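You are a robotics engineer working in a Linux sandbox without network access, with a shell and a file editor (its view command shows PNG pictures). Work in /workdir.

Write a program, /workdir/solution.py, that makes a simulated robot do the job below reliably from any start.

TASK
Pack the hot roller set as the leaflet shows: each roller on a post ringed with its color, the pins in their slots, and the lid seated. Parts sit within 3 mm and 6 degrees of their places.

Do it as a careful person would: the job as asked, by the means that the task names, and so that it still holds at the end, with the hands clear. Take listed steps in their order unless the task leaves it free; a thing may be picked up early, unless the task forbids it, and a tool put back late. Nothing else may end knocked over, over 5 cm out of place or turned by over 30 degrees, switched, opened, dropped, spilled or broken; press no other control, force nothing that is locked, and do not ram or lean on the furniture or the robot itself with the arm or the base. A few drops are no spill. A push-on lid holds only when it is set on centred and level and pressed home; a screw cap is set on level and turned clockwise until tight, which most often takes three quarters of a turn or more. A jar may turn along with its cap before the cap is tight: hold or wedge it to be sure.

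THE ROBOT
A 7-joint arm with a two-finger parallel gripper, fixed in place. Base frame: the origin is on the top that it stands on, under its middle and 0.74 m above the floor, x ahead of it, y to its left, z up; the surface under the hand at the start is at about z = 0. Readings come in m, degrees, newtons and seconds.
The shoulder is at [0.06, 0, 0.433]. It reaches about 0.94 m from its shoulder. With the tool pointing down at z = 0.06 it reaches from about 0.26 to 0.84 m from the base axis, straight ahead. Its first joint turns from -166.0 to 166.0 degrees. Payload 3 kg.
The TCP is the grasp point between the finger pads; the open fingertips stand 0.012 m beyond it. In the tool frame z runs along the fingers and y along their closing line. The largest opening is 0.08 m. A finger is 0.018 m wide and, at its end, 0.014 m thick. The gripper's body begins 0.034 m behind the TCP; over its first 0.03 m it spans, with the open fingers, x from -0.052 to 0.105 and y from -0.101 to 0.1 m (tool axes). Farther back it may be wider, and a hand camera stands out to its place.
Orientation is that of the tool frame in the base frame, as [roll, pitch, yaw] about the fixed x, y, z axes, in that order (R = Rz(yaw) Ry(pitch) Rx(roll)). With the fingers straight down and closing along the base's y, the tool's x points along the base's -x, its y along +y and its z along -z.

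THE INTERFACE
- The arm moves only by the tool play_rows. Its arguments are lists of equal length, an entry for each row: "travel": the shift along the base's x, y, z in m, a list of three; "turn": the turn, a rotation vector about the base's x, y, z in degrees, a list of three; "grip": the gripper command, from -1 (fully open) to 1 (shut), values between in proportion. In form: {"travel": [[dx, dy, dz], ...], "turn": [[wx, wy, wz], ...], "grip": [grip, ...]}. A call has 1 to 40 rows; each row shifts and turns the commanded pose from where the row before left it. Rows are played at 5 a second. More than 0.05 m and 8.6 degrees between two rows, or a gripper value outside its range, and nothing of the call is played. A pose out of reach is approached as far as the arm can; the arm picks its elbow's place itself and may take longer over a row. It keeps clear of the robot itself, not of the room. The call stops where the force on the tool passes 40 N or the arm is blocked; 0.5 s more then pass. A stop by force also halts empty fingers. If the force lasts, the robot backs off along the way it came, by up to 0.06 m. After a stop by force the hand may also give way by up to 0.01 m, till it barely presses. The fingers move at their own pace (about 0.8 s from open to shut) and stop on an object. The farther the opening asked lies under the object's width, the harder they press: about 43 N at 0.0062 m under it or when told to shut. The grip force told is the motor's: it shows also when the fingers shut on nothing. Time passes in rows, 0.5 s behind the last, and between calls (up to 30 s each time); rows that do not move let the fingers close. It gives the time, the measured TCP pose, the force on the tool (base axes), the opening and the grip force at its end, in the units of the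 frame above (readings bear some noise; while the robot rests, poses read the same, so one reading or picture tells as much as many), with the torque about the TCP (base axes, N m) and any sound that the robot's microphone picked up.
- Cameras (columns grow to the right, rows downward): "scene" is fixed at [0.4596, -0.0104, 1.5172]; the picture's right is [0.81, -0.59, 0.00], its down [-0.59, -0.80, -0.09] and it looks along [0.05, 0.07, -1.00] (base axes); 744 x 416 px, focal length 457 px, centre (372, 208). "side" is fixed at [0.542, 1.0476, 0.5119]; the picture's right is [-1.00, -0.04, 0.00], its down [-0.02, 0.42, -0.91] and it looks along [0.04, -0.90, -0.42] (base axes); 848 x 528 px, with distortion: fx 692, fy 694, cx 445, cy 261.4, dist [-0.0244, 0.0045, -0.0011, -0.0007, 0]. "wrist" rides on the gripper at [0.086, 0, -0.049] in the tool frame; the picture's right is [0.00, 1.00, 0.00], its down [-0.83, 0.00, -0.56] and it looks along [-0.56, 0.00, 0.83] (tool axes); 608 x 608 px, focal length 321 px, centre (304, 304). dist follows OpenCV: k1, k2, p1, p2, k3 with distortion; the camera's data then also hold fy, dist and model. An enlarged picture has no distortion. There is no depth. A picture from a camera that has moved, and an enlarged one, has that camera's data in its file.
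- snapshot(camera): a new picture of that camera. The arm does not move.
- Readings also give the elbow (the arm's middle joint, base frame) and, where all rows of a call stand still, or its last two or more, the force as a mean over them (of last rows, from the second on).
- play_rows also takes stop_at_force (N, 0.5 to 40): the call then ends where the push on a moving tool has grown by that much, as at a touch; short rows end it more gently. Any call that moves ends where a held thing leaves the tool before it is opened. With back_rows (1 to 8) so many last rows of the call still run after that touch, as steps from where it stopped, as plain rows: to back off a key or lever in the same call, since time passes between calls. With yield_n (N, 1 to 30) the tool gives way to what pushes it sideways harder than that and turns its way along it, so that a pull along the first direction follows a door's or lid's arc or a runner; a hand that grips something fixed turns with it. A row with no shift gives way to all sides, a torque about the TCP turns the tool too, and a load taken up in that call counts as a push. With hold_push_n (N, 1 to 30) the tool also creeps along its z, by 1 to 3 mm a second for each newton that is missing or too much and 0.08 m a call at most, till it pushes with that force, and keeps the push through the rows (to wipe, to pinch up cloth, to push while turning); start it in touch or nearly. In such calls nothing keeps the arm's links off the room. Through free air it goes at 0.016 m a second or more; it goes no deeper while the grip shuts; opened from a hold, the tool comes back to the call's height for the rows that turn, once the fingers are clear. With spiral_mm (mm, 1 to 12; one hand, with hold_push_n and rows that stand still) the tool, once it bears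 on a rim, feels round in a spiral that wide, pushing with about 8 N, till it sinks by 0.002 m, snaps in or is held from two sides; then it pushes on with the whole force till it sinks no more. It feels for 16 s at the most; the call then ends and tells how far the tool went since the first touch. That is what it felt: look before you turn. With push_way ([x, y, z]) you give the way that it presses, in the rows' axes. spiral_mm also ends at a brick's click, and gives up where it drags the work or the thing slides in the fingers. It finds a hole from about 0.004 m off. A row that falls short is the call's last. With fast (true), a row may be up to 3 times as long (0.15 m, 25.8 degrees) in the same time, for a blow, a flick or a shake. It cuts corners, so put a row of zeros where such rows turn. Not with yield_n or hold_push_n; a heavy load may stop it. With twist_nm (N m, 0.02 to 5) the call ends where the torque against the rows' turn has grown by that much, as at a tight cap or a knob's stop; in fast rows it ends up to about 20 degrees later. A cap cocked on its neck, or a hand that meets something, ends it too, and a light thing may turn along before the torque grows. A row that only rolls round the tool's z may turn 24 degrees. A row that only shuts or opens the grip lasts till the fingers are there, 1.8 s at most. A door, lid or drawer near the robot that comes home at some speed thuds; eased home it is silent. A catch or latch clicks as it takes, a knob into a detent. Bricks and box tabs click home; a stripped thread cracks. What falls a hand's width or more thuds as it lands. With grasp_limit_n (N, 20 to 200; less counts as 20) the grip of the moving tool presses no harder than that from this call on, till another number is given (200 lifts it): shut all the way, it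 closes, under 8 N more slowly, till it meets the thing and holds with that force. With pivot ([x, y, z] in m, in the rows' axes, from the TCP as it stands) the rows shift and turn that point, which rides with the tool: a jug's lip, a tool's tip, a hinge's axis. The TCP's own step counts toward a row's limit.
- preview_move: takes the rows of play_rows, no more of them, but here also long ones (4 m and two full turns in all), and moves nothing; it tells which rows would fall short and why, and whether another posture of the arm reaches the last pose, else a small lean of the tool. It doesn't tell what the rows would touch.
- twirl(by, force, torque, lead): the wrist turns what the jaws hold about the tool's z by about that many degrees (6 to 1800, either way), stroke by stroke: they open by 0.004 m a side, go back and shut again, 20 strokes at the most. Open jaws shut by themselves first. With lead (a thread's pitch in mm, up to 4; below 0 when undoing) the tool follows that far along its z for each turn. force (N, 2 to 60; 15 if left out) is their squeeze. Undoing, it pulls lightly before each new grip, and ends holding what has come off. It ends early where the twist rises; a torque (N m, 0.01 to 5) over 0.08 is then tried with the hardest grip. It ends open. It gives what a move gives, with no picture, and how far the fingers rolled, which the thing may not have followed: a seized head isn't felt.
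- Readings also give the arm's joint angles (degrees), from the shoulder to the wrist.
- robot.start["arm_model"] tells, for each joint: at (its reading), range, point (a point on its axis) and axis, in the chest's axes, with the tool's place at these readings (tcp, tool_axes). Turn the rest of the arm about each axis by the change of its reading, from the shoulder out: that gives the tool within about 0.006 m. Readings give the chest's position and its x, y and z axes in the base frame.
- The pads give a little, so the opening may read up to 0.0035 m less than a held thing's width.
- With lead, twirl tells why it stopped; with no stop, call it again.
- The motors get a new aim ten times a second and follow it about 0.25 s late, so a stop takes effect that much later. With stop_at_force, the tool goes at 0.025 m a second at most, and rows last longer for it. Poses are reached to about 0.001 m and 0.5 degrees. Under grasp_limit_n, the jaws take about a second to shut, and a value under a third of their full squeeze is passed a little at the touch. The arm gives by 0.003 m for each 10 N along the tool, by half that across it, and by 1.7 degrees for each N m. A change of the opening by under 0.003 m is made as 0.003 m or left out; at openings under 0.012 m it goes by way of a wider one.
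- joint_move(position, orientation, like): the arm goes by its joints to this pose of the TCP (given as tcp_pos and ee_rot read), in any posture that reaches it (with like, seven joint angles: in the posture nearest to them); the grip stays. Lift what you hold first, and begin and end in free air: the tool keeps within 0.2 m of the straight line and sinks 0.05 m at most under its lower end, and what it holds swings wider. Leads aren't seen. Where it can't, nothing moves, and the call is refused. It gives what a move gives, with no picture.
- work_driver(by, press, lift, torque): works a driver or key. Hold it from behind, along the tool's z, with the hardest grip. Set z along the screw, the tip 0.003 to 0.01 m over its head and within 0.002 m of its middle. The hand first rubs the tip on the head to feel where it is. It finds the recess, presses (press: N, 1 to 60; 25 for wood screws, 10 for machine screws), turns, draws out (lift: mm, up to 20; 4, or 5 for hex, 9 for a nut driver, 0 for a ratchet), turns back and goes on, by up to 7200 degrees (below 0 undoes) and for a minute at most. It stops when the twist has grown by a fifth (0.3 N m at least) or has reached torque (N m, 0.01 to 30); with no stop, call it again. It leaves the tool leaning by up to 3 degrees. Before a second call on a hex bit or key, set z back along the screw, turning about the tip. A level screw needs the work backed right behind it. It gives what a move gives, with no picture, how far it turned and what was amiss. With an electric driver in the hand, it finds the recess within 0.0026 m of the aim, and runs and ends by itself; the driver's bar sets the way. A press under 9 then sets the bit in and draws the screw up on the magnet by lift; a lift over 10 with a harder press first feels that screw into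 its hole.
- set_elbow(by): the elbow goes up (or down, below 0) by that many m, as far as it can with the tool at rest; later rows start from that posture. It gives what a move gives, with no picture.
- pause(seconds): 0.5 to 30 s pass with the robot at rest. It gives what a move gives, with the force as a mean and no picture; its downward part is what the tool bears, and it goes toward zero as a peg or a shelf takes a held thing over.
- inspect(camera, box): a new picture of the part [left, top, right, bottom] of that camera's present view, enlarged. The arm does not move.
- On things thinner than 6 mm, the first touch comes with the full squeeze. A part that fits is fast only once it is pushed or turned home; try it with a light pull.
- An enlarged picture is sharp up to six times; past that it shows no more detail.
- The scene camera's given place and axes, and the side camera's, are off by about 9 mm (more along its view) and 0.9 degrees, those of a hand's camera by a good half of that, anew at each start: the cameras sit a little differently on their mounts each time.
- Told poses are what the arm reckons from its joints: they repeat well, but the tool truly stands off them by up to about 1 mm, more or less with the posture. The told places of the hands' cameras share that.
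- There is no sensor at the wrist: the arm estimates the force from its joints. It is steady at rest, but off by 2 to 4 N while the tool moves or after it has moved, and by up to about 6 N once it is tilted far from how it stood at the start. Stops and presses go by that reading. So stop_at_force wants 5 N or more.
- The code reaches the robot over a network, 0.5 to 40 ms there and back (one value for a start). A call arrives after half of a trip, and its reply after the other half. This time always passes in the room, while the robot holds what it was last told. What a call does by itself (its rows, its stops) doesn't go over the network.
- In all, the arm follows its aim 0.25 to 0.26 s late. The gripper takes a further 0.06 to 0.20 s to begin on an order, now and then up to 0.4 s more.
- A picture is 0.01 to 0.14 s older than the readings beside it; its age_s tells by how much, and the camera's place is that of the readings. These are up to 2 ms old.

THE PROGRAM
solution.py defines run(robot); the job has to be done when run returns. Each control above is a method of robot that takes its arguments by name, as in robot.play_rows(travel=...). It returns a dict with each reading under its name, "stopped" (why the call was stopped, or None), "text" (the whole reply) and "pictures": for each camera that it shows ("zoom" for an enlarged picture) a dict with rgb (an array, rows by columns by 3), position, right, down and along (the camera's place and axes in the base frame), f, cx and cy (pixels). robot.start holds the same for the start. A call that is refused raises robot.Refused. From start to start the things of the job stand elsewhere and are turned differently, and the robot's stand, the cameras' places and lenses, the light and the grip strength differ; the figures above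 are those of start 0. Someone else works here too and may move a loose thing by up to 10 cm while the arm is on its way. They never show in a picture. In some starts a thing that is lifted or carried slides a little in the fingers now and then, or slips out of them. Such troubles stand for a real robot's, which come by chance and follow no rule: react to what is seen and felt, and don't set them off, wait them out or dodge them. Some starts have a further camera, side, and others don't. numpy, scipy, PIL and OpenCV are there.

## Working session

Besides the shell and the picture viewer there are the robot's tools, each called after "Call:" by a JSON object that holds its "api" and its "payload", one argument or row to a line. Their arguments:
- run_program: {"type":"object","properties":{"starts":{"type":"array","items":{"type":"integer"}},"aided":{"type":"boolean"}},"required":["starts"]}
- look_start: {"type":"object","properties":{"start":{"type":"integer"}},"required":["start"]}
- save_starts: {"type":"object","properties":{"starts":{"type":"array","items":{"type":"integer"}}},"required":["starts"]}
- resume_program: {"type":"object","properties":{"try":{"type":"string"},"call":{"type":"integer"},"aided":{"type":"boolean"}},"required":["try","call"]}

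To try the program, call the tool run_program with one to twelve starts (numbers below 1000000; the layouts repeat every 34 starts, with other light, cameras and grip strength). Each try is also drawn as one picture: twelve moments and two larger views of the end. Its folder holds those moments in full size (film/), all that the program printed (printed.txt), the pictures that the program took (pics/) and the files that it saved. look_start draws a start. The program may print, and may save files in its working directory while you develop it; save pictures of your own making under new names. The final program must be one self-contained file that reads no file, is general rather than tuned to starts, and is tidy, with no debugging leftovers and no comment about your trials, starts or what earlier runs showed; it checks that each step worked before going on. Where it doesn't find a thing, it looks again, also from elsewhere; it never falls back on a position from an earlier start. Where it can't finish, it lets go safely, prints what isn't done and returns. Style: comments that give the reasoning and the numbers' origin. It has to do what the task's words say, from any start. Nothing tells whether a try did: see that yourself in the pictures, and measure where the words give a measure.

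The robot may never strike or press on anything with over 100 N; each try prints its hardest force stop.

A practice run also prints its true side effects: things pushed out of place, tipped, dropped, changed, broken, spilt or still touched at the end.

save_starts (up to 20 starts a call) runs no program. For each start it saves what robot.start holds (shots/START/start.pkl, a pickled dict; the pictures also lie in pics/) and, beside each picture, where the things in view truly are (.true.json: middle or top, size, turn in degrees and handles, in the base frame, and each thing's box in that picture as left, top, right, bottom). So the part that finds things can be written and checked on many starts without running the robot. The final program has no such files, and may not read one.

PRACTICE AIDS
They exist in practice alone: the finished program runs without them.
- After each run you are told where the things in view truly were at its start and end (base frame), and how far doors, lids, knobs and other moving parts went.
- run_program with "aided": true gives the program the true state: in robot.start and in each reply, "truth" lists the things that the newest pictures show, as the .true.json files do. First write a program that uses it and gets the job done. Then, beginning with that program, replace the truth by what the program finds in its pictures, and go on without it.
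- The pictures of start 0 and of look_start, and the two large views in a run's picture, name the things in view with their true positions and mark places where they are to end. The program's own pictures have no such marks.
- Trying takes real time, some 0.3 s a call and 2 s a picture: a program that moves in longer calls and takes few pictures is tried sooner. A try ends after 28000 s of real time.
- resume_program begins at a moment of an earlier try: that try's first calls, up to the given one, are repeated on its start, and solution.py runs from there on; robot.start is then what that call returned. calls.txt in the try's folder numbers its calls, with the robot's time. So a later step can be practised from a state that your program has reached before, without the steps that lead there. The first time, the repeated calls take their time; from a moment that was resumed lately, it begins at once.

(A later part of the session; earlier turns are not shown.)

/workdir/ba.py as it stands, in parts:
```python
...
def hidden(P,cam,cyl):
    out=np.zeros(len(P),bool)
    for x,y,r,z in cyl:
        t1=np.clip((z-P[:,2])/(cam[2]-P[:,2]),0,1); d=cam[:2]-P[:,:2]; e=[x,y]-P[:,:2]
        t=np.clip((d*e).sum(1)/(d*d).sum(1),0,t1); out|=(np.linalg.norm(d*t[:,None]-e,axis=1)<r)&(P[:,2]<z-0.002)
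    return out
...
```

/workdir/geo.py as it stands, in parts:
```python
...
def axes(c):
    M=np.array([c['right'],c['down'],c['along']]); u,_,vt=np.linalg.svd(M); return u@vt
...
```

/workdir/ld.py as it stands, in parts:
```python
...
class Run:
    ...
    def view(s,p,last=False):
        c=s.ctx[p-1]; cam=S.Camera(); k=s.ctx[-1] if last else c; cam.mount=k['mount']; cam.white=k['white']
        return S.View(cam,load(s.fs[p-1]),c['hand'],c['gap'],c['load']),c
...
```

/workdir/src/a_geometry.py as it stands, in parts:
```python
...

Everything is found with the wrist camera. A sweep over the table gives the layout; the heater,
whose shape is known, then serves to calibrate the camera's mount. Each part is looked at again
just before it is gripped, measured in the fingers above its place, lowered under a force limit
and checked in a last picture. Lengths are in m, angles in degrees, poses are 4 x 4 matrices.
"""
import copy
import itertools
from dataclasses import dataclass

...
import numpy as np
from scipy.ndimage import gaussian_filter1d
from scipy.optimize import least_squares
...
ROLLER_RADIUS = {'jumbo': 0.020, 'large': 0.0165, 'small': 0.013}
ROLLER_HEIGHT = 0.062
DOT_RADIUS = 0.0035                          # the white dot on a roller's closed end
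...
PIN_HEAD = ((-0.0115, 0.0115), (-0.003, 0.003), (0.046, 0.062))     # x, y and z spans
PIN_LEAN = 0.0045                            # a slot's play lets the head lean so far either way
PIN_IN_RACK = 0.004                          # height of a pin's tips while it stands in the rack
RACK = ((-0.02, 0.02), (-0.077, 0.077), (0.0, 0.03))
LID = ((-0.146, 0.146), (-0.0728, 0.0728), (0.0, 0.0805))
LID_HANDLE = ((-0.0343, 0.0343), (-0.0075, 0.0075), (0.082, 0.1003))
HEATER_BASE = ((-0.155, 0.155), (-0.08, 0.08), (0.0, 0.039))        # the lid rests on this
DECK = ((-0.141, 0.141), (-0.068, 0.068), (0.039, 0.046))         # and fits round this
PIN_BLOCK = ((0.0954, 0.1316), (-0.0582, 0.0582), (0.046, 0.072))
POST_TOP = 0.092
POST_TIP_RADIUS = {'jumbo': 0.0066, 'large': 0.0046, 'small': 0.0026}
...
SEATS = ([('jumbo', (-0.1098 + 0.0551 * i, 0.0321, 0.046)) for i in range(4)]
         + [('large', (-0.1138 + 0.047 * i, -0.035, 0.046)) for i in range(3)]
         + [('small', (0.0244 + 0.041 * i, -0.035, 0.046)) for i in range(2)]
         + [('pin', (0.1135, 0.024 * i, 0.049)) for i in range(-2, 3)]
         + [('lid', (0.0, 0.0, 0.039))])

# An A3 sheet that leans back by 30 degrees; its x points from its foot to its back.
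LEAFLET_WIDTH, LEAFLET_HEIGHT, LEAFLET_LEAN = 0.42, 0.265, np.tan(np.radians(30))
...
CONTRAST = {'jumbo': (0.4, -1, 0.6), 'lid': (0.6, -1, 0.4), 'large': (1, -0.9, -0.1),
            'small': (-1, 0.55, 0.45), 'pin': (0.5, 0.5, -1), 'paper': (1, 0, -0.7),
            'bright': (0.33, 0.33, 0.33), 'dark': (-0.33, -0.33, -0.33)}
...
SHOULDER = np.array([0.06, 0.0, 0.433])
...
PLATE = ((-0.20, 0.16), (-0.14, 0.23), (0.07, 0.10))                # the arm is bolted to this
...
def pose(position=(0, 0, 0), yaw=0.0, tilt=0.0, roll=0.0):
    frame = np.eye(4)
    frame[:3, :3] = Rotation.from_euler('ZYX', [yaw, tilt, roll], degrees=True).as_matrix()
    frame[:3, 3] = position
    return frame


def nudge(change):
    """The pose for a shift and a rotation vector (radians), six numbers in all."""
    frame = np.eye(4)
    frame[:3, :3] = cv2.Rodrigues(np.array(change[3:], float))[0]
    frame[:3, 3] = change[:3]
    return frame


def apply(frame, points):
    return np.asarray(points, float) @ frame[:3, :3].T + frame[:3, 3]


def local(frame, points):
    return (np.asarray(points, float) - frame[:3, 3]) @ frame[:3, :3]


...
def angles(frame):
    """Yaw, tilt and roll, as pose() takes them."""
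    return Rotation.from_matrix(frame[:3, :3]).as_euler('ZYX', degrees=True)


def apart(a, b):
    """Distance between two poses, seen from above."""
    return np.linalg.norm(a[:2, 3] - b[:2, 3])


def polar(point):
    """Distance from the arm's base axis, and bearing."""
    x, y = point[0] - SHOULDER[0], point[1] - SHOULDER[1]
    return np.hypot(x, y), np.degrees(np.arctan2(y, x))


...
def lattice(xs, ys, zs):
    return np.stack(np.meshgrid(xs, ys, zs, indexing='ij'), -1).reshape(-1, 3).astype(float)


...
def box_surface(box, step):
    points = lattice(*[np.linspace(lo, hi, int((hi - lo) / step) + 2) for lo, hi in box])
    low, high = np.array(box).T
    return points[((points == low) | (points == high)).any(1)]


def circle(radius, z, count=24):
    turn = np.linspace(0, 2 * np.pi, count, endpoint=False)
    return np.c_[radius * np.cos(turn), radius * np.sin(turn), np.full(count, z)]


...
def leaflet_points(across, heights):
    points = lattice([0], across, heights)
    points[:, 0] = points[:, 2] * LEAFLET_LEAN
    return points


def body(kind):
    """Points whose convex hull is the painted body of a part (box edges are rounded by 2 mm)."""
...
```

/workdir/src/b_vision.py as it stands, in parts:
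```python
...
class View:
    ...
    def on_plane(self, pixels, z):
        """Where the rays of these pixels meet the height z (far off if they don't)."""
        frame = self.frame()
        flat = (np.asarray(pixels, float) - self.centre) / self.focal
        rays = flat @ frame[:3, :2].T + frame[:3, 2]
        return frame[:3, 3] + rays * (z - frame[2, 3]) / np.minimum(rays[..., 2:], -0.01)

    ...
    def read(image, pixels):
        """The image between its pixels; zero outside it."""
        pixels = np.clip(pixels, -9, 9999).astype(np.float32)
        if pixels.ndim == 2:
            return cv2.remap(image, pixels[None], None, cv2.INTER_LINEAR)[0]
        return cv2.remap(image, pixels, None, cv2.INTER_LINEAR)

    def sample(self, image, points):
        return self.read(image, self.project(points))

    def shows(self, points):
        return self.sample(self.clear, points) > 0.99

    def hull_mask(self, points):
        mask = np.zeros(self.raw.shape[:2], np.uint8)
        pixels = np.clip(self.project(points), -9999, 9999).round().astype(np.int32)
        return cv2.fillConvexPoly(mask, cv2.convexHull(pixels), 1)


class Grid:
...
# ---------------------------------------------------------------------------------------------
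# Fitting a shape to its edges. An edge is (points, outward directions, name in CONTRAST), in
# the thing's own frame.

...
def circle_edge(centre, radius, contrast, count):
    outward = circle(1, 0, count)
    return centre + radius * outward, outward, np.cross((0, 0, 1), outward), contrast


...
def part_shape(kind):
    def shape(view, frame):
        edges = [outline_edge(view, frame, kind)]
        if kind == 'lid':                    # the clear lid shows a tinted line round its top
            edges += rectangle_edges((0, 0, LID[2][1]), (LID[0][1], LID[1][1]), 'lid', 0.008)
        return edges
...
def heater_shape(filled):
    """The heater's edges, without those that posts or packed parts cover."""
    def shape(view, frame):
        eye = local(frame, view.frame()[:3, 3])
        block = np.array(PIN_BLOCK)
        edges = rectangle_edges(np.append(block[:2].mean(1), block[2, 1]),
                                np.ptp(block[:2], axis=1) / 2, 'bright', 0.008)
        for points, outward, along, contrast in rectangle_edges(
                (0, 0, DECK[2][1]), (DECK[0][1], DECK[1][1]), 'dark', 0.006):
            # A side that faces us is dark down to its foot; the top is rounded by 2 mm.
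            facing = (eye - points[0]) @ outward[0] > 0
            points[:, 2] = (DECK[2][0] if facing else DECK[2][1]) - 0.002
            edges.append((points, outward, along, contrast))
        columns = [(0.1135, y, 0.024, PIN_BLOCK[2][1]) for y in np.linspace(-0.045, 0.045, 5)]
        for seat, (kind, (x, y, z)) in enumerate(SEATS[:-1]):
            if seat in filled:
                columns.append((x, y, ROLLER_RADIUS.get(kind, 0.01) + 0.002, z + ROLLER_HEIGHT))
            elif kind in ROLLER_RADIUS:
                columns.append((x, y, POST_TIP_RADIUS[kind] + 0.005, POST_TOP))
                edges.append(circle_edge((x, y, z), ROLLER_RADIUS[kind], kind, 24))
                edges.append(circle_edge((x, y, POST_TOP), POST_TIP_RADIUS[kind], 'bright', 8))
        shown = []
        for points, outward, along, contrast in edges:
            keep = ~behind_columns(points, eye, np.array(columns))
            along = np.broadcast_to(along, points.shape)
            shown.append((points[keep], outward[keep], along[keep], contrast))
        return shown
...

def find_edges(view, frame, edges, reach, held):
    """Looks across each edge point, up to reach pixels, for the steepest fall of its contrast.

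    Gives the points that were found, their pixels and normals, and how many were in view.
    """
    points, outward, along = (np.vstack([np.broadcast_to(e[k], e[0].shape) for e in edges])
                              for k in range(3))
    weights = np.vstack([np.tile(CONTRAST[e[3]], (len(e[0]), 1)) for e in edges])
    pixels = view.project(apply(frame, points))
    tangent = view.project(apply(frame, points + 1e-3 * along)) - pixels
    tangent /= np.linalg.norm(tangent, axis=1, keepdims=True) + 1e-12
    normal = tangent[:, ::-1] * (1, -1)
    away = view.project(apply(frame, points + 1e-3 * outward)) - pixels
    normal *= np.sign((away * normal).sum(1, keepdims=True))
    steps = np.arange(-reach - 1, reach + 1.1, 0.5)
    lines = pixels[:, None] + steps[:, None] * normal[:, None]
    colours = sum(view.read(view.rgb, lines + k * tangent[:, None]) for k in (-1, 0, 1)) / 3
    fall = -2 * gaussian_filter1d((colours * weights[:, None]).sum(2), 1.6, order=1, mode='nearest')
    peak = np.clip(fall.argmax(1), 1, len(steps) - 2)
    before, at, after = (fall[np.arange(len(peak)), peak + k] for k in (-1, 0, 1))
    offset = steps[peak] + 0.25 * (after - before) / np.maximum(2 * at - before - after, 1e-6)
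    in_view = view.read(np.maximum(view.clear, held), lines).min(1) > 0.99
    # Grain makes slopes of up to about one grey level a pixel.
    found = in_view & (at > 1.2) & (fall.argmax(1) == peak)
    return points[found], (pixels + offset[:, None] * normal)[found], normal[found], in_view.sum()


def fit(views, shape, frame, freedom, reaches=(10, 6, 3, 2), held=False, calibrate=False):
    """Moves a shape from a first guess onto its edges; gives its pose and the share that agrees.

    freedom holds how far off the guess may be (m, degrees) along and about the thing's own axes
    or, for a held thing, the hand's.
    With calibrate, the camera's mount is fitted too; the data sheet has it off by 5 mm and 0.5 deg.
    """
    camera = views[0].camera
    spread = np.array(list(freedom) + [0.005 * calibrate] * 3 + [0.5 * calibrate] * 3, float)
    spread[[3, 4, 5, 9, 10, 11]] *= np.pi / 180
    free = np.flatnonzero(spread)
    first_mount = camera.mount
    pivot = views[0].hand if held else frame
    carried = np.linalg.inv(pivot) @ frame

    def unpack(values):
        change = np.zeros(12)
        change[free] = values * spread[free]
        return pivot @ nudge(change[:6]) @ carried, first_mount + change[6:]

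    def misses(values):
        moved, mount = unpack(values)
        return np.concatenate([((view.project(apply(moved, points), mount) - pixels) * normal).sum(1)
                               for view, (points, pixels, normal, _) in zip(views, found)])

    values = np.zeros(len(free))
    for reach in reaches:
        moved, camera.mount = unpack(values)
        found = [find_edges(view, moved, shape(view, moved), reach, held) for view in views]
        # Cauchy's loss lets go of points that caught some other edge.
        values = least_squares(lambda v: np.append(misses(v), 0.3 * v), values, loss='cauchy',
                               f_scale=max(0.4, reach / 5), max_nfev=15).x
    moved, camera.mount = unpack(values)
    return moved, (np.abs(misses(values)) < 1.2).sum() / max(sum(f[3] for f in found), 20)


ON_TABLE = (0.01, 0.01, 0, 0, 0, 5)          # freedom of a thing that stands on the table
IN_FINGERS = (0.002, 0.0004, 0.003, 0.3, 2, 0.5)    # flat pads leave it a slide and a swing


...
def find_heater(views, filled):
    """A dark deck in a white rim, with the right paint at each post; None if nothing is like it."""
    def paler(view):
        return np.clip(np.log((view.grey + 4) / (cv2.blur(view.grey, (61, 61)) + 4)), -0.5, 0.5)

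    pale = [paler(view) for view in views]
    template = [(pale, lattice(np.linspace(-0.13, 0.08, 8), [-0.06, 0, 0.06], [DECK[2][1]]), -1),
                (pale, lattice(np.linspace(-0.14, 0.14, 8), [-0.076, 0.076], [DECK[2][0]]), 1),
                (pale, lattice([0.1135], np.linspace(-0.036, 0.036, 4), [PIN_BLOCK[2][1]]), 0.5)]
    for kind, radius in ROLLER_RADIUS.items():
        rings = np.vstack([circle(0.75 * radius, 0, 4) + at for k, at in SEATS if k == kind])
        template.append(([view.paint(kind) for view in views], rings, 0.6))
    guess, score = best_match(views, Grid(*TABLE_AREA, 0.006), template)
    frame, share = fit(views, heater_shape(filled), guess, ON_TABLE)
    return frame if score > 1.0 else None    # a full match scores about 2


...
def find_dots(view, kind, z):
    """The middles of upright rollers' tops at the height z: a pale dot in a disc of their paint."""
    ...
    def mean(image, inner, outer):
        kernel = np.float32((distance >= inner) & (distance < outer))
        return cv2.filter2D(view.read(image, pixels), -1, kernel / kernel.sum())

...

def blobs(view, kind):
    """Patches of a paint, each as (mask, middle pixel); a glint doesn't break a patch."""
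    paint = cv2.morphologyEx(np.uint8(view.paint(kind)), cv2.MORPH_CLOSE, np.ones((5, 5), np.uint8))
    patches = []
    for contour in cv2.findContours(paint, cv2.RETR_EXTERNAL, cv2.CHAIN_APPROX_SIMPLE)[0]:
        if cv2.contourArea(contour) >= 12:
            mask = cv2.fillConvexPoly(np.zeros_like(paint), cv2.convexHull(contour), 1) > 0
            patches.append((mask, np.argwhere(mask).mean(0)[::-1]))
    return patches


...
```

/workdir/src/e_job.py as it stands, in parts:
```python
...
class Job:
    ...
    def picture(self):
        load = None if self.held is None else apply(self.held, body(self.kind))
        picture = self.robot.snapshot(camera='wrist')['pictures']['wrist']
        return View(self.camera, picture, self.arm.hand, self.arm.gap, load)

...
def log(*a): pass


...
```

View /workdir/pics/m.png

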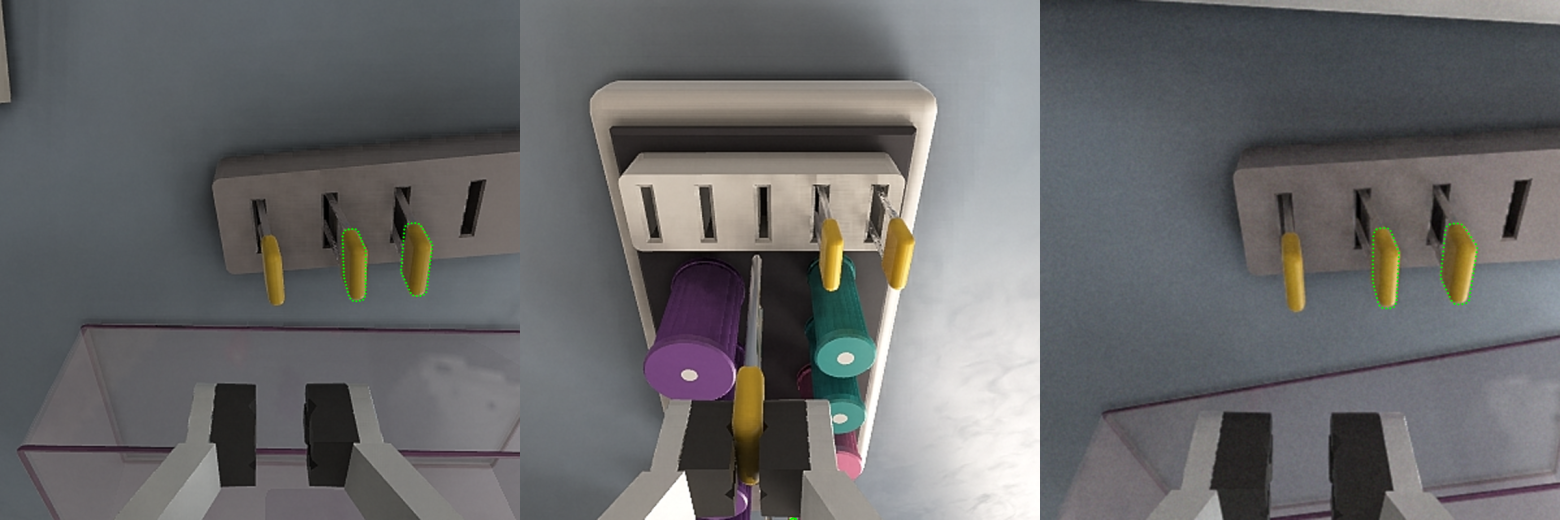

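```bash
cd /workdir && cp -r src src_v1
python3 - <<'E'
p='src/a_geometry.py'; s=open(p).read()
a=s.index('Everything is found'); b=s.index('import copy')
s=s[:a]+'''Everything is found with the wrist camera. A sweep over the table gives the layout; the heater,
whose shape is known, then serves to calibrate the camera's mount. Each part is looked at again
just before it is gripped, and its seat just before it is lowered. It goes down under a force
limit and is checked in a last picture. A part that gets away is sought, measured from several
sides and taken up as it lies. Lengths are in m, angles in degrees, poses are 4 x 4 matrices.
"""
import contextlib
'''+s[b:]
s=s.replace("from scipy.ndimage import gaussian_filter1d","from scipy.ndimage import gaussian_filter, gaussian_filter1d")
s=s.replace("PIN_LEAN =","PIN_LEGS = (-0.01, 0.01)                     # x of its two wires\nPIN_LEAN =")
s=s.replace('''def polar(point):''','''def turned(a, b):
    """The angle between two poses' attitudes."""
    return np.degrees(Rotation.from_matrix(a[:3, :3].T @ b[:3, :3]).magnitude())


def polar(point):''')
s=s.rstrip('\n')+'''


def standing(kind):
    """A part's pose as it stands at the origin: on the table or, for a pin, in the rack."""
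    return pose((0, 0, PIN_IN_RACK if kind == 'pin' else 0))


def lying(kind):
    """The pose of a roller or pin that lies on the table at the origin, its top toward +x."""
    return pose((-ROLLER_HEIGHT / 2, 0, ROLLER_RADIUS.get(kind, PIN_HEAD[1][1])), 0, 90) @ pose(yaw=90)


def middle(kind, frame):
    return apply(frame, body(kind).mean(0))


'''
open(p,'w').write(s)

p='src/b_vision.py'; s=open(p).read()
s=s.replace("def find_edges(view, frame, edges, reach, held):","def find_edges(view, frame, edges, reach):").replace("view.read(np.maximum(view.clear, held), lines)","view.read(view.clear, lines)")
s=s.replace("reaches=(10, 6, 3, 2), held=False, calibrate=False","reaches=(10, 6, 3, 2), calibrate=False")
s=s.replace("""along and about the thing's own axes
    or, for a held thing, the hand's.
    With calibrate, the camera's mount is fitted too; the data sheet has it off by 5 mm and 0.5 deg.
""","""along and about the base's axes. With
    calibrate, the camera's mount is fitted too; the data sheet has it off by 5 mm and 0.5 degrees.
""")
s=s.replace("pivot = views[0].hand if held else frame","pivot = pose(frame[:3, 3])").replace("shape(view, moved), reach, held)","shape(view, moved), reach)")
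s=s.replace("IN_FINGERS = (0.002, 0.0004, 0.003, 0.3, 2, 0.5)    # flat pads leave it a slide and a swing\n","ANYHOW = (0.005, 0.005, 0.005, 5, 5, 5)\n")
s=s.replace("An edge is (points, outward directions, name in CONTRAST), in\n# the thing's own frame.","An edge is (points, outward directions, directions along it, name\n# in CONTRAST), in the thing's own frame.")
s=s.replace("""                columns.append((x, y, ROLLER_RADIUS.get(kind, 0.01) + 0.002, z + ROLLER_HEIGHT))
""","""                columns.append((x, y, ROLLER_RADIUS.get(kind, 0.012) + 0.002, z + ROLLER_HEIGHT))
                if kind in ROLLER_RADIUS:
                    edges.append(circle_edge((x, y, z + ROLLER_HEIGHT), DOT_RADIUS, 'bright', 10))
""")
s=s.replace("""        rings = np.vstack([circle(0.75 * radius, 0, 4) + at for k, at in SEATS if k == kind])
        template.append(([view.paint(kind) for view in views], rings, 0.6))
""","""        paint = [view.paint(kind) for view in views]
        seats = [(index, at) for index, (k, at) in enumerate(SEATS) if k == kind]
        template += [(paint, circle(0.75 * radius, ROLLER_HEIGHT * (index in filled), 4) + at,
                      0.6 / len(seats)) for index, at in seats]
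""")
s=s.replace("""    frame, share = fit(views, heater_shape(filled), guess, ON_TABLE)
    return frame if score > 1.0 else None    # a full match scores about 2""","""    if score < 1.0:                          # a full match scores about 2
        return None
    return fit(views, heater_shape(filled), guess, ON_TABLE)[0]""")
a=s.index("def blobs")
s=s[:a]+'''def blobs(paint):
    """Patches of a paint, each as (mask, middle pixel); a glint doesn't break a patch."""
    paint = cv2.morphologyEx(np.uint8(paint), cv2.MORPH_CLOSE, np.ones((5, 5), np.uint8))
    patches = []
    for contour in cv2.findContours(paint, cv2.RETR_EXTERNAL, cv2.CHAIN_APPROX_SIMPLE)[0]:
        if cv2.contourArea(contour) >= 12:
            mask = cv2.fillConvexPoly(np.zeros_like(paint), cv2.convexHull(contour), 1) > 0
            patches.append((mask, np.argwhere(mask).mean(0)[::-1]))
    return patches


def match_blob(view, mask, point, kind):
    """The pose of a standing pin or lid whose painted body, round point, makes this patch."""
    def overlap(frame):
        hull = view.hull_mask(apply(frame, body(kind))) > 0
        return np.count_nonzero(hull & mask) / max(np.count_nonzero(hull | mask), 1)

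    guess = max((pose((point[0], point[1], 0), yaw) @ standing(kind) for yaw in range(0, 180, 12)),
                key=overlap)
    if overlap(guess) < 0.5:
        return None
    frame, share = fit([view], part_shape(kind), guess, ON_TABLE, reaches=(12, 8, 5, 3, 2)
                       if kind == 'lid' else (5, 3, 2))
    return frame if overlap(frame) > 0.6 and share > 0.5 else None


def painted_share(view, kind, frame):
    """How much of a part's outline its paint fills, as far as the hand leaves it in view."""
    inside = view.hull_mask(apply(frame, body(kind))) * view.clear
    return (view.paint(kind) * inside).sum() / max(inside.sum(), 1)


def locate(views, evidence, kind, near):
    """The pose, in any attitude, at which a part fills its paint in all views; or None.

    evidence holds an image for each view: 1 on the paint, -1 off it, 0 where it may be hidden.
    """
    evidence = [cv2.GaussianBlur(image, (0, 0), 1.5) for image in evidence]

    def support(points):
        return sum(view.sample(image, points) for view, image in zip(views, evidence)) / len(views)

    # The rays of the paint meet at the part's middle, which may lie on top of the packed rollers.
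    around = np.arange(-0.08, 0.08, 0.004)
    cells = lattice(near[0] + around, near[1] + around, around + 0.082).reshape(-1, len(around), 3)
    solidity = gaussian_filter(support(cells).reshape([len(around)] * 3), 1 if kind == 'pin' else 2)
    centre = body(kind).mean(0)
    inside = np.vstack([(body(kind) - centre) * share for share in (0.9, 0.5)])
    # From there a swarm of poses closes in on the best one. A lid can only be tipped a little.
    chance, count = np.random.default_rng(0), 600
    places = np.tile(cells.reshape(-1, 3)[solidity.argmax()], (count, 1))
    turns = Rotation.from_rotvec(chance.normal(0, (0.1, 0.2, 2) if kind == 'lid' else 2, (count, 3)))
    for spread in np.geomspace(1, 0.05, 16):
        scores = support(inside @ turns.as_matrix().transpose(0, 2, 1) + places[:, None]).mean(1)
        best = np.tile(np.argsort(-scores)[:count // 15], 15)
        step = chance.normal(0, spread, (count, 6)) * (np.arange(count) >= count // 15)[:, None]
        turns = turns[best] * Rotation.from_rotvec(step[:, 3:] * (0.05 if kind == 'lid' else 0.25))
        places = places[best] + 0.006 * step[:, :3]
    frame = nudge(np.append(places[0], turns[0].as_rotvec())) @ pose(-centre)
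    if kind != 'lid':
        frame = max((frame, frame @ pose(2 * centre, roll=180)),
                    key=lambda way: sum(right_way_up(view, kind, way) for view in views))
    frame, share = fit(views, part_shape(kind), frame, ANYHOW, reaches=(8, 5, 3, 2))
    return frame if scores.max() > 0.3 and share > 0.35 else None


def right_way_up(view, kind, frame):
    """Tells a part's ends apart: high if a roller's dot or a pin's legs show where frame has them."""
    if kind == 'pin':
        legs = lattice(PIN_LEGS, [0], np.linspace(0.012, 0.04, 8))
        on, left, right = (view.sample(view.grey, apply(frame, legs + (x, 0, 0)))
                           for x in (0, -0.004, 0.004))
        stripe = np.maximum(np.minimum(on - left, on - right), np.minimum(left - on, right - on))
        return (np.maximum(stripe, 0) * view.shows(apply(frame, legs))).mean()
    dot, rim = (apply(frame, circle(radius, ROLLER_HEIGHT, 12))
                for radius in (DOT_RADIUS / 2, ROLLER_RADIUS[kind] - 0.003))
    sight = view.frame()[:3, 3] - dot[0]
    facing = max(sight @ frame[:3, 2] / np.linalg.norm(sight) - 0.2, 0) * view.shows(dot).all()
    pale, paint = (view.sample(view.grey, points).mean() + 4 for points in (dot, rim))
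    return facing * np.log(pale / paint)     # the open end's bore is darker than the paint


'''
open(p,'w').write(s)
E
cat > src/c_world.py <<'E'
# ---------------------------------------------------------------------------------------------
# What is known about the table

@dataclass(eq=False)
class Part:
    kind: str
    frame: np.ndarray
    distance: float = 0.0                    # from the camera, when it was measured
    seen_in: View = None
    askew: bool = False                      # fallen over, or resting on something else


def solid(kind):
    """Points all over a part, for keeping clear of it."""
    if kind == 'lid':
        return np.vstack([box_surface(LID, 0.012), box_surface(LID_HANDLE, 0.006)])
    if kind == 'pin':                        # a finger slides past the head's rounded edges
        head = np.array(PIN_HEAD) + [(0, 0), (0.001, -0.001), (0, 0)]
        return np.vstack([box_surface(head, 0.006), lattice(PIN_LEGS, [0], [0, 0.015, 0.03])])
    return np.vstack([circle(ROLLER_RADIUS[kind] * share, ROLLER_HEIGHT * level)
                      for share, level in ((1, 1), (0.5, 1), (1, 0.75), (1, 0.5), (1, 0.25), (1, 0))])


def packed(kind):
    """Points all over the room that a part may take up in its seat."""
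    leans = (-PIN_LEAN, PIN_LEAN) if kind == 'pin' else (0,)
    return np.vstack([solid(kind) + (0, lean, 0) for lean in leans])


def post(kind):
    return np.vstack([circle(POST_TIP_RADIUS[kind] + 0.003, z, 8)
                      for z in np.linspace(0, POST_TOP - DECK[2][1], 4)])


HEATER_SOLID = np.vstack([box_surface(box, 0.012) for box in (HEATER_BASE, DECK, PIN_BLOCK)]
                         + [post(kind) + at for kind, at in SEATS if kind in ROLLER_RADIUS])
LEAFLET_SOLID = leaflet_points(np.linspace(-0.5, 0.5, 36) * LEAFLET_WIDTH,
                               np.linspace(0, LEAFLET_HEIGHT, 24))
# The plate and the arm's foot, a column of about 0.09 m radius.
ROBOT_SOLID = np.vstack([box_surface(PLATE, 0.012)] + [circle(0.09, z, 40) + (SHOULDER[0], 0, 0)
                                                       for z in np.arange(0.1, 0.5, 0.015)])


def is_home(kind, frame, seat):
    """Within the task's 3 mm and 6 degrees. A lid caught on the deck's edge is 1.4 degrees off."""
    off = local(seat, apply(frame, (0, 0, 0.031))) - (0, 0, 0.031)
    lean = np.degrees(np.arccos(min(frame[2, 2], 1)))
    yaw = 0 if kind in ROLLER_RADIUS else (angles(frame)[0] - angles(seat)[0] + 90) % 180 - 90
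    return (np.linalg.norm(off) < 0.003 and abs(off[2]) < 0.002 and abs(yaw) < 6
            and lean < (0.9 if kind == 'lid' else 6))


class World:
    def __init__(self):
        self.heater = self.leaflet = self.rack = None
        self.loose = []                      # parts that are still to be packed
        self.filled = set()                  # indices into SEATS

    def seat(self, index):
        return self.heater @ pose(SEATS[index][1])

    def open_seats(self, kind):
        return [i for i, (k, _) in enumerate(SEATS) if k == kind and i not in self.filled]

    def parts(self, kind):
        return [part for part in self.loose if part.kind == kind]

    def missing(self, kind):
        return len(self.open_seats(kind)) - len(self.parts(kind))

    def obstacles(self, but=()):
        things = [(self.heater, HEATER_SOLID), (self.leaflet, LEAFLET_SOLID),
                  (self.rack, box_surface(RACK, 0.01))]
        things += [(self.seat(index), packed(SEATS[index][0])) for index in self.filled]
        things += [(part.frame, solid(part.kind)) for part in self.loose if part not in but]
        return np.vstack([ROBOT_SOLID] + [apply(frame, points) for frame, points in things
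                                          if frame is not None])

    def with_rack_moved(self, shift):
        moved = copy.copy(self)
        moved.rack = pose(shift) @ self.rack
        moved.loose = [Part('pin', pose(shift) @ part.frame) if part.kind == 'pin' else part
                       for part in self.loose]
        return moved

    def behind_leaflet(self, view, points):
        """Which points the leaflet hides; paint seen there belongs to its drawings."""
        eye, spots = local(self.leaflet, view.frame()[:3, 3]), local(self.leaflet, points)
        before, behind = (p[..., :1] - p[..., 2:] * LEAFLET_LEAN for p in (eye, spots))
        crossing = eye + (spots - eye) * before / (before - behind + 1e-9)
        return (((before * behind)[..., 0] < 0) & (np.abs(crossing[..., 1]) < LEAFLET_WIDTH / 2)
                & (crossing[..., 2] < LEAFLET_HEIGHT))

    def could_stand_at(self, view, kind, point):
        """Whether paint seen at this point may be that of a part standing on the table."""
        others = [apply(self.seat(i), packed(kind)) for i in self.filled if SEATS[i][0] == kind]
        others += [apply(part.frame, body(kind)) for part in self.parts(kind) if part.askew]
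        return (polar(point)[0] < 0.95 and view.shows(point[None])[0]
                and not self.behind_leaflet(view, point)
                and (np.abs(local(self.heater, point)[:2]) > np.array(HEATER_BASE)[:2, 1]).any()
                and not any(view.sample(view.hull_mask(other), point[None])[0] for other in others))

    def standing_parts(self, view, kind):
        """The poses of the standing parts of one kind that a picture shows."""
        if kind in ROLLER_RADIUS:
            frames = [pose((dot[0], dot[1], 0)) for dot in find_dots(view, kind, ROLLER_HEIGHT)
                      if self.could_stand_at(view, kind, dot)]
            # A roller on its side shows a dot as well, but no body below that.
            return [frame for frame in frames if painted_share(view, kind, frame) > 0.6]
        height = middle(kind, standing(kind))[2]
        patches = [(mask, view.on_plane(pixel, height)) for mask, pixel in blobs(view.paint(kind))]
        frames = [match_blob(view, mask, point, kind) for mask, point in patches
                  if self.could_stand_at(view, kind, point)]
        frames = [frame for frame in frames if frame is not None]
        if kind == 'lid':
            return frames
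        # A pin that lies flat can look like one that stands, but only the rack holds pins up.
        known = [part.frame for part in self.parts(kind) if not part.askew]
        return [frame for frame in frames if any(apart(frame, other) < 0.015 for other in known)
                or sum(apart(frame, other) < 0.07 for other in frames) > 1]

    def update(self, view):
        """Notes the parts that a picture shows, and forgets those whose place it shows empty."""
        for kind in filter(self.open_seats, KINDS):
            for frame in self.standing_parts(view, kind):
                self.note(Part(kind, frame, np.linalg.norm(view.frame()[:3, 3] - frame[:3, 3]), view))
        self.loose = [part for part in self.loose if part.askew
                      or not view.shows(apply(part.frame, body(part.kind))).all()
                      or painted_share(view, part.kind, part.frame) > 0.1]
        spots = np.array([pin.frame[:2, 3] for pin in self.parts('pin') if not pin.askew])
        if len(spots) == 5 and cdist(spots, spots).max() < 0.14:    # the rack is under its pins
            row = np.linalg.svd(spots - spots.mean(0))[2][0]
            self.rack = pose(np.append(spots.mean(0), 0), np.degrees(np.arctan2(-row[0], row[1])))

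    def note(self, new):
        # Two things can't stand nearer together than this; for pins it is half the rack's pitch.
        same = {'pin': 0.015, 'lid': 0.14}.get(new.kind, 0.025)
        for old in self.parts(new.kind):
            distance = np.linalg.norm(middle(old.kind, old.frame) - middle(new.kind, new.frame))
            if distance < same:
                self.loose.remove(old)
                if new.distance > max(0.3, old.distance) and distance < 0.015 and not old.askew:
                    new.frame, new.distance = old.frame, old.distance   # the closer look was better
        self.loose.append(new)

    def evidence(self, view, kind):
        """1 on paint that nothing known accounts for, -1 off the paint, 0 where neither is sure."""
        things = [(part.kind, apply(part.frame, body(part.kind))) for part in self.loose]
        for index, (other, _) in enumerate(SEATS[:-1]):
            if index in self.filled:
                things.append((other, apply(self.seat(index), packed(other))))
            elif other in ROLLER_RADIUS:     # the shiny post mirrors its ring
                things += [(other, apply(self.seat(index), points))
                           for points in (post(other), circle(ROLLER_RADIUS[other], 0))]
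        paint = cv2.morphologyEx(view.paint(kind), cv2.MORPH_OPEN, np.ones((3, 3), np.uint8))
        image = (2 * paint - 1) * view.clear
        for other, points in things:
            if local(view.frame(), points)[:, 2].min() > 0.02:
                hull = cv2.dilate(view.hull_mask(points), np.ones((7, 7), np.uint8)) > 0
                image[hull & ((image < 0) | (other in (kind, 'lid')))] = 0
        ground = view.on_plane(np.dstack(np.indices(image.shape)[::-1]), 0)
        image[self.behind_leaflet(view, ground) & (image > 0)] = 0
        return image

    def hints(self, view, kind):
        """Places where a picture shows enough unexplained paint for a part, the likeliest first."""
        hints = []
        for mask, pixel in blobs(self.evidence(view, kind) > 0):
            point = view.on_plane(pixel, 0.04)
            scale = local(view.frame(), point)[2] / view.focal
            # Edge-on, a pin's head shows 100 mm2, and the other parts at least 500 mm2.
            size = mask.sum() * scale ** 2 / (100e-6 if kind == 'pin' else 500e-6)
            if polar(point)[0] < 0.95 and 0.4 < size < 15:
                hints.append((size, point))
        return [point for _, point in sorted(hints, key=lambda hint: -hint[0])]

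    def adopt(self, kind, frame):
        """Takes in a part that was measured in any attitude: it may be home, standing or askew."""
        for index in self.open_seats(kind):
            if is_home(kind, frame, self.seat(index)):
                self.filled.add(index)
                return
        # On the bare table its height and lean are known better than they can be measured.
        centre, axis = middle(kind, frame), frame[:3, 2]
        stances = [(standing(kind), angles(frame)[0])]
        stances += [(lying(kind), np.degrees(np.arctan2(axis[1], axis[0])))] * (kind != 'lid')
        for stance, yaw in stances:
            rest = pose(yaw=yaw) @ stance
            rest[:2, 3] += (centre - middle(kind, rest))[:2]
            leeway = {'lid': 1.5, 'pin': 15}.get(kind, 6)
            if (abs(middle(kind, rest)[2] - centre[2]) < 0.003
                    and rest[:3, 2] @ axis > np.cos(np.radians(leeway))):
                return self.note(Part(kind, rest, askew=stance[2, 2] < 0.5))
        self.note(Part(kind, frame, askew=True))


E
python3 - <<'E'
p='/workdir/src/a_geometry.py'; s=open(p).read()
s=s.replace("""(0.0, 0.0, 0.039))])
""","""(0.0, 0.0, 0.039))])
KINDS = list(dict.fromkeys(kind for kind, _ in SEATS))
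""")
open(p,'w').write(s)
E
cat plantest.py pt.sh
```

```text
import sys,time,pickle,os,numpy as np
from geo import truth
import solution as S
LEAF=pickle.load(open('leaf.pkl','rb')) if os.path.exists('leaf.pkl') else {}
class Fake:
    start=dict(tcp_pos=[.4,0,.35],ee_rot=[180,0,180],finger_gap=.08,time_s=0)
class FA(S.Arm):
    hand=None; gap=.08
    def can_follow(s,p): return True
def world(s):
    w=S.World(); w.leaflet=LEAF.get(s); seen=[]
    for t in truth(s):
        k=t['name'].replace('roller','').strip(); c=t['centre']
        F=S.pose((c[0],c[1],.004*(k=='pin')),0 if k in S.ROLLER_RADIUS else t['yaw'])
        if k=='heater': w.heater=F
        else: w.loose.append(S.Part(k,F))
    pins=w.parts('pin')
    if pins: w.rack=S.pose(np.r_[np.mean([p.frame[:2,3] for p in pins],0),0],S.angles(pins[0].frame)[0])
    return w
def test(s,verbose=False):
    j=S.Job(Fake); j.arm=FA(Fake); j.arm.hand=S.pose((.4,0,.35)); j.world=w=world(s); out=[]; info={}
    S.log=lambda what,job,*a: info.update(m=a[0]) if what=='plan' else None
    def spots(part):
        ob=w.obstacles(but=part); ob=ob[ob[:,2]<.15]; size=np.abs(S.solid(part.kind)[:,:2]).max()
        sp=[S.pose(S.cartesian(r,b,0),S.angles(part.frame)[0]*(part.kind=='lid')) for r in np.arange(.32,.66,.04) for b in range(-90,91,6)]
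        return (x for x in sorted(sp,key=lambda x:S.apart(x,part.frame)) if np.linalg.norm(ob[:,:2]-x[:2,3],axis=1).min()>size+.035 and S.apart(x,part.frame)>.05)
    j.free_spots=spots
    for kind in dict.fromkeys(k for k,_ in S.SEATS):
        n=0
        while w.open_seats(kind) and w.parts(kind) and n<10:
            n+=1
            try: p=j.choose(kind); part=p.part
            except S.Setback:
                out.append('FAIL:%s(%s)'%(kind,' '.join('%.2f'%S.polar(x.frame[:3,3])[0] for x in w.parts(kind)))); w.filled|=set(w.open_seats(kind)); [w.loose.remove(x) for x in w.parts(kind)]; break
            a=S.angles(p.grasp.grip); tag=''
            j.arm.gap=p.grasp.approach_gap
            if j.route(S.raised(p.pick,S.HOVER)) is None: tag+='!R1'
            if kind=='pin' and p.seat is None:
                sh=p.place[:3,3]-p.pick[:3,3]; j.world=w=w.with_rack_moved(sh); j.may_shift_rack=False; out.append('RACK%st%d%s'%(np.round(sh[:2]*1000).astype(int).tolist(),round(a[1]),tag)); continue
            j.arm.hand=S.raised(p.pick,S.HOVER); w.loose.remove(part); j.kind=kind; j.held=np.linalg.inv(p.grasp.grip); j.arm.gap=p.grasp.width
            g=j.bulk.lifted(p.place,S.CRUISE if p.seat is not None else S.HOVER)
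            if j.route(g) is None: tag+='!R2'
            j.arm.hand=S.raised(p.place,S.HOVER+.01); j.held=None
            if p.seat is None: w.loose.append(S.Part(kind,p.place@np.linalg.inv(p.grasp.grip))); tag+='~'
            else: w.filled.add(p.seat)
            if abs(a[0])>45: tag+='W'
            if abs(a[1])>1: tag+='t%d'%round(a[1])
            if p.drop: tag+='d%d'%(p.drop*1000)
            if info['m']<0: tag+='m%d'%info['m']
            if tag: out.append(kind[:2]+':'+tag)
    return out
if __name__=='__main__':
    for s in (map(int,sys.argv[1:]) if sys.argv[1:] else range(34)):
        t=time.time(); print(s,' '.join(test(s)),'%.0fs'%(time.time()-t),flush=True)
sh build.sh; export OMP_NUM_THREADS=1; L=${@:-$(seq 0 33)}; echo $L | tr ' ' '\n' | xargs -P2 -n1 python3 plantest.py | sort -n | sed -E 's/ (ju|la|sm|pi):t-?[12]0( |$)/\2/g;s/ (ju|la|sm|pi):t-?[12]0( |$)/\2/g; s/ pi:(t10)?d3//g'
```

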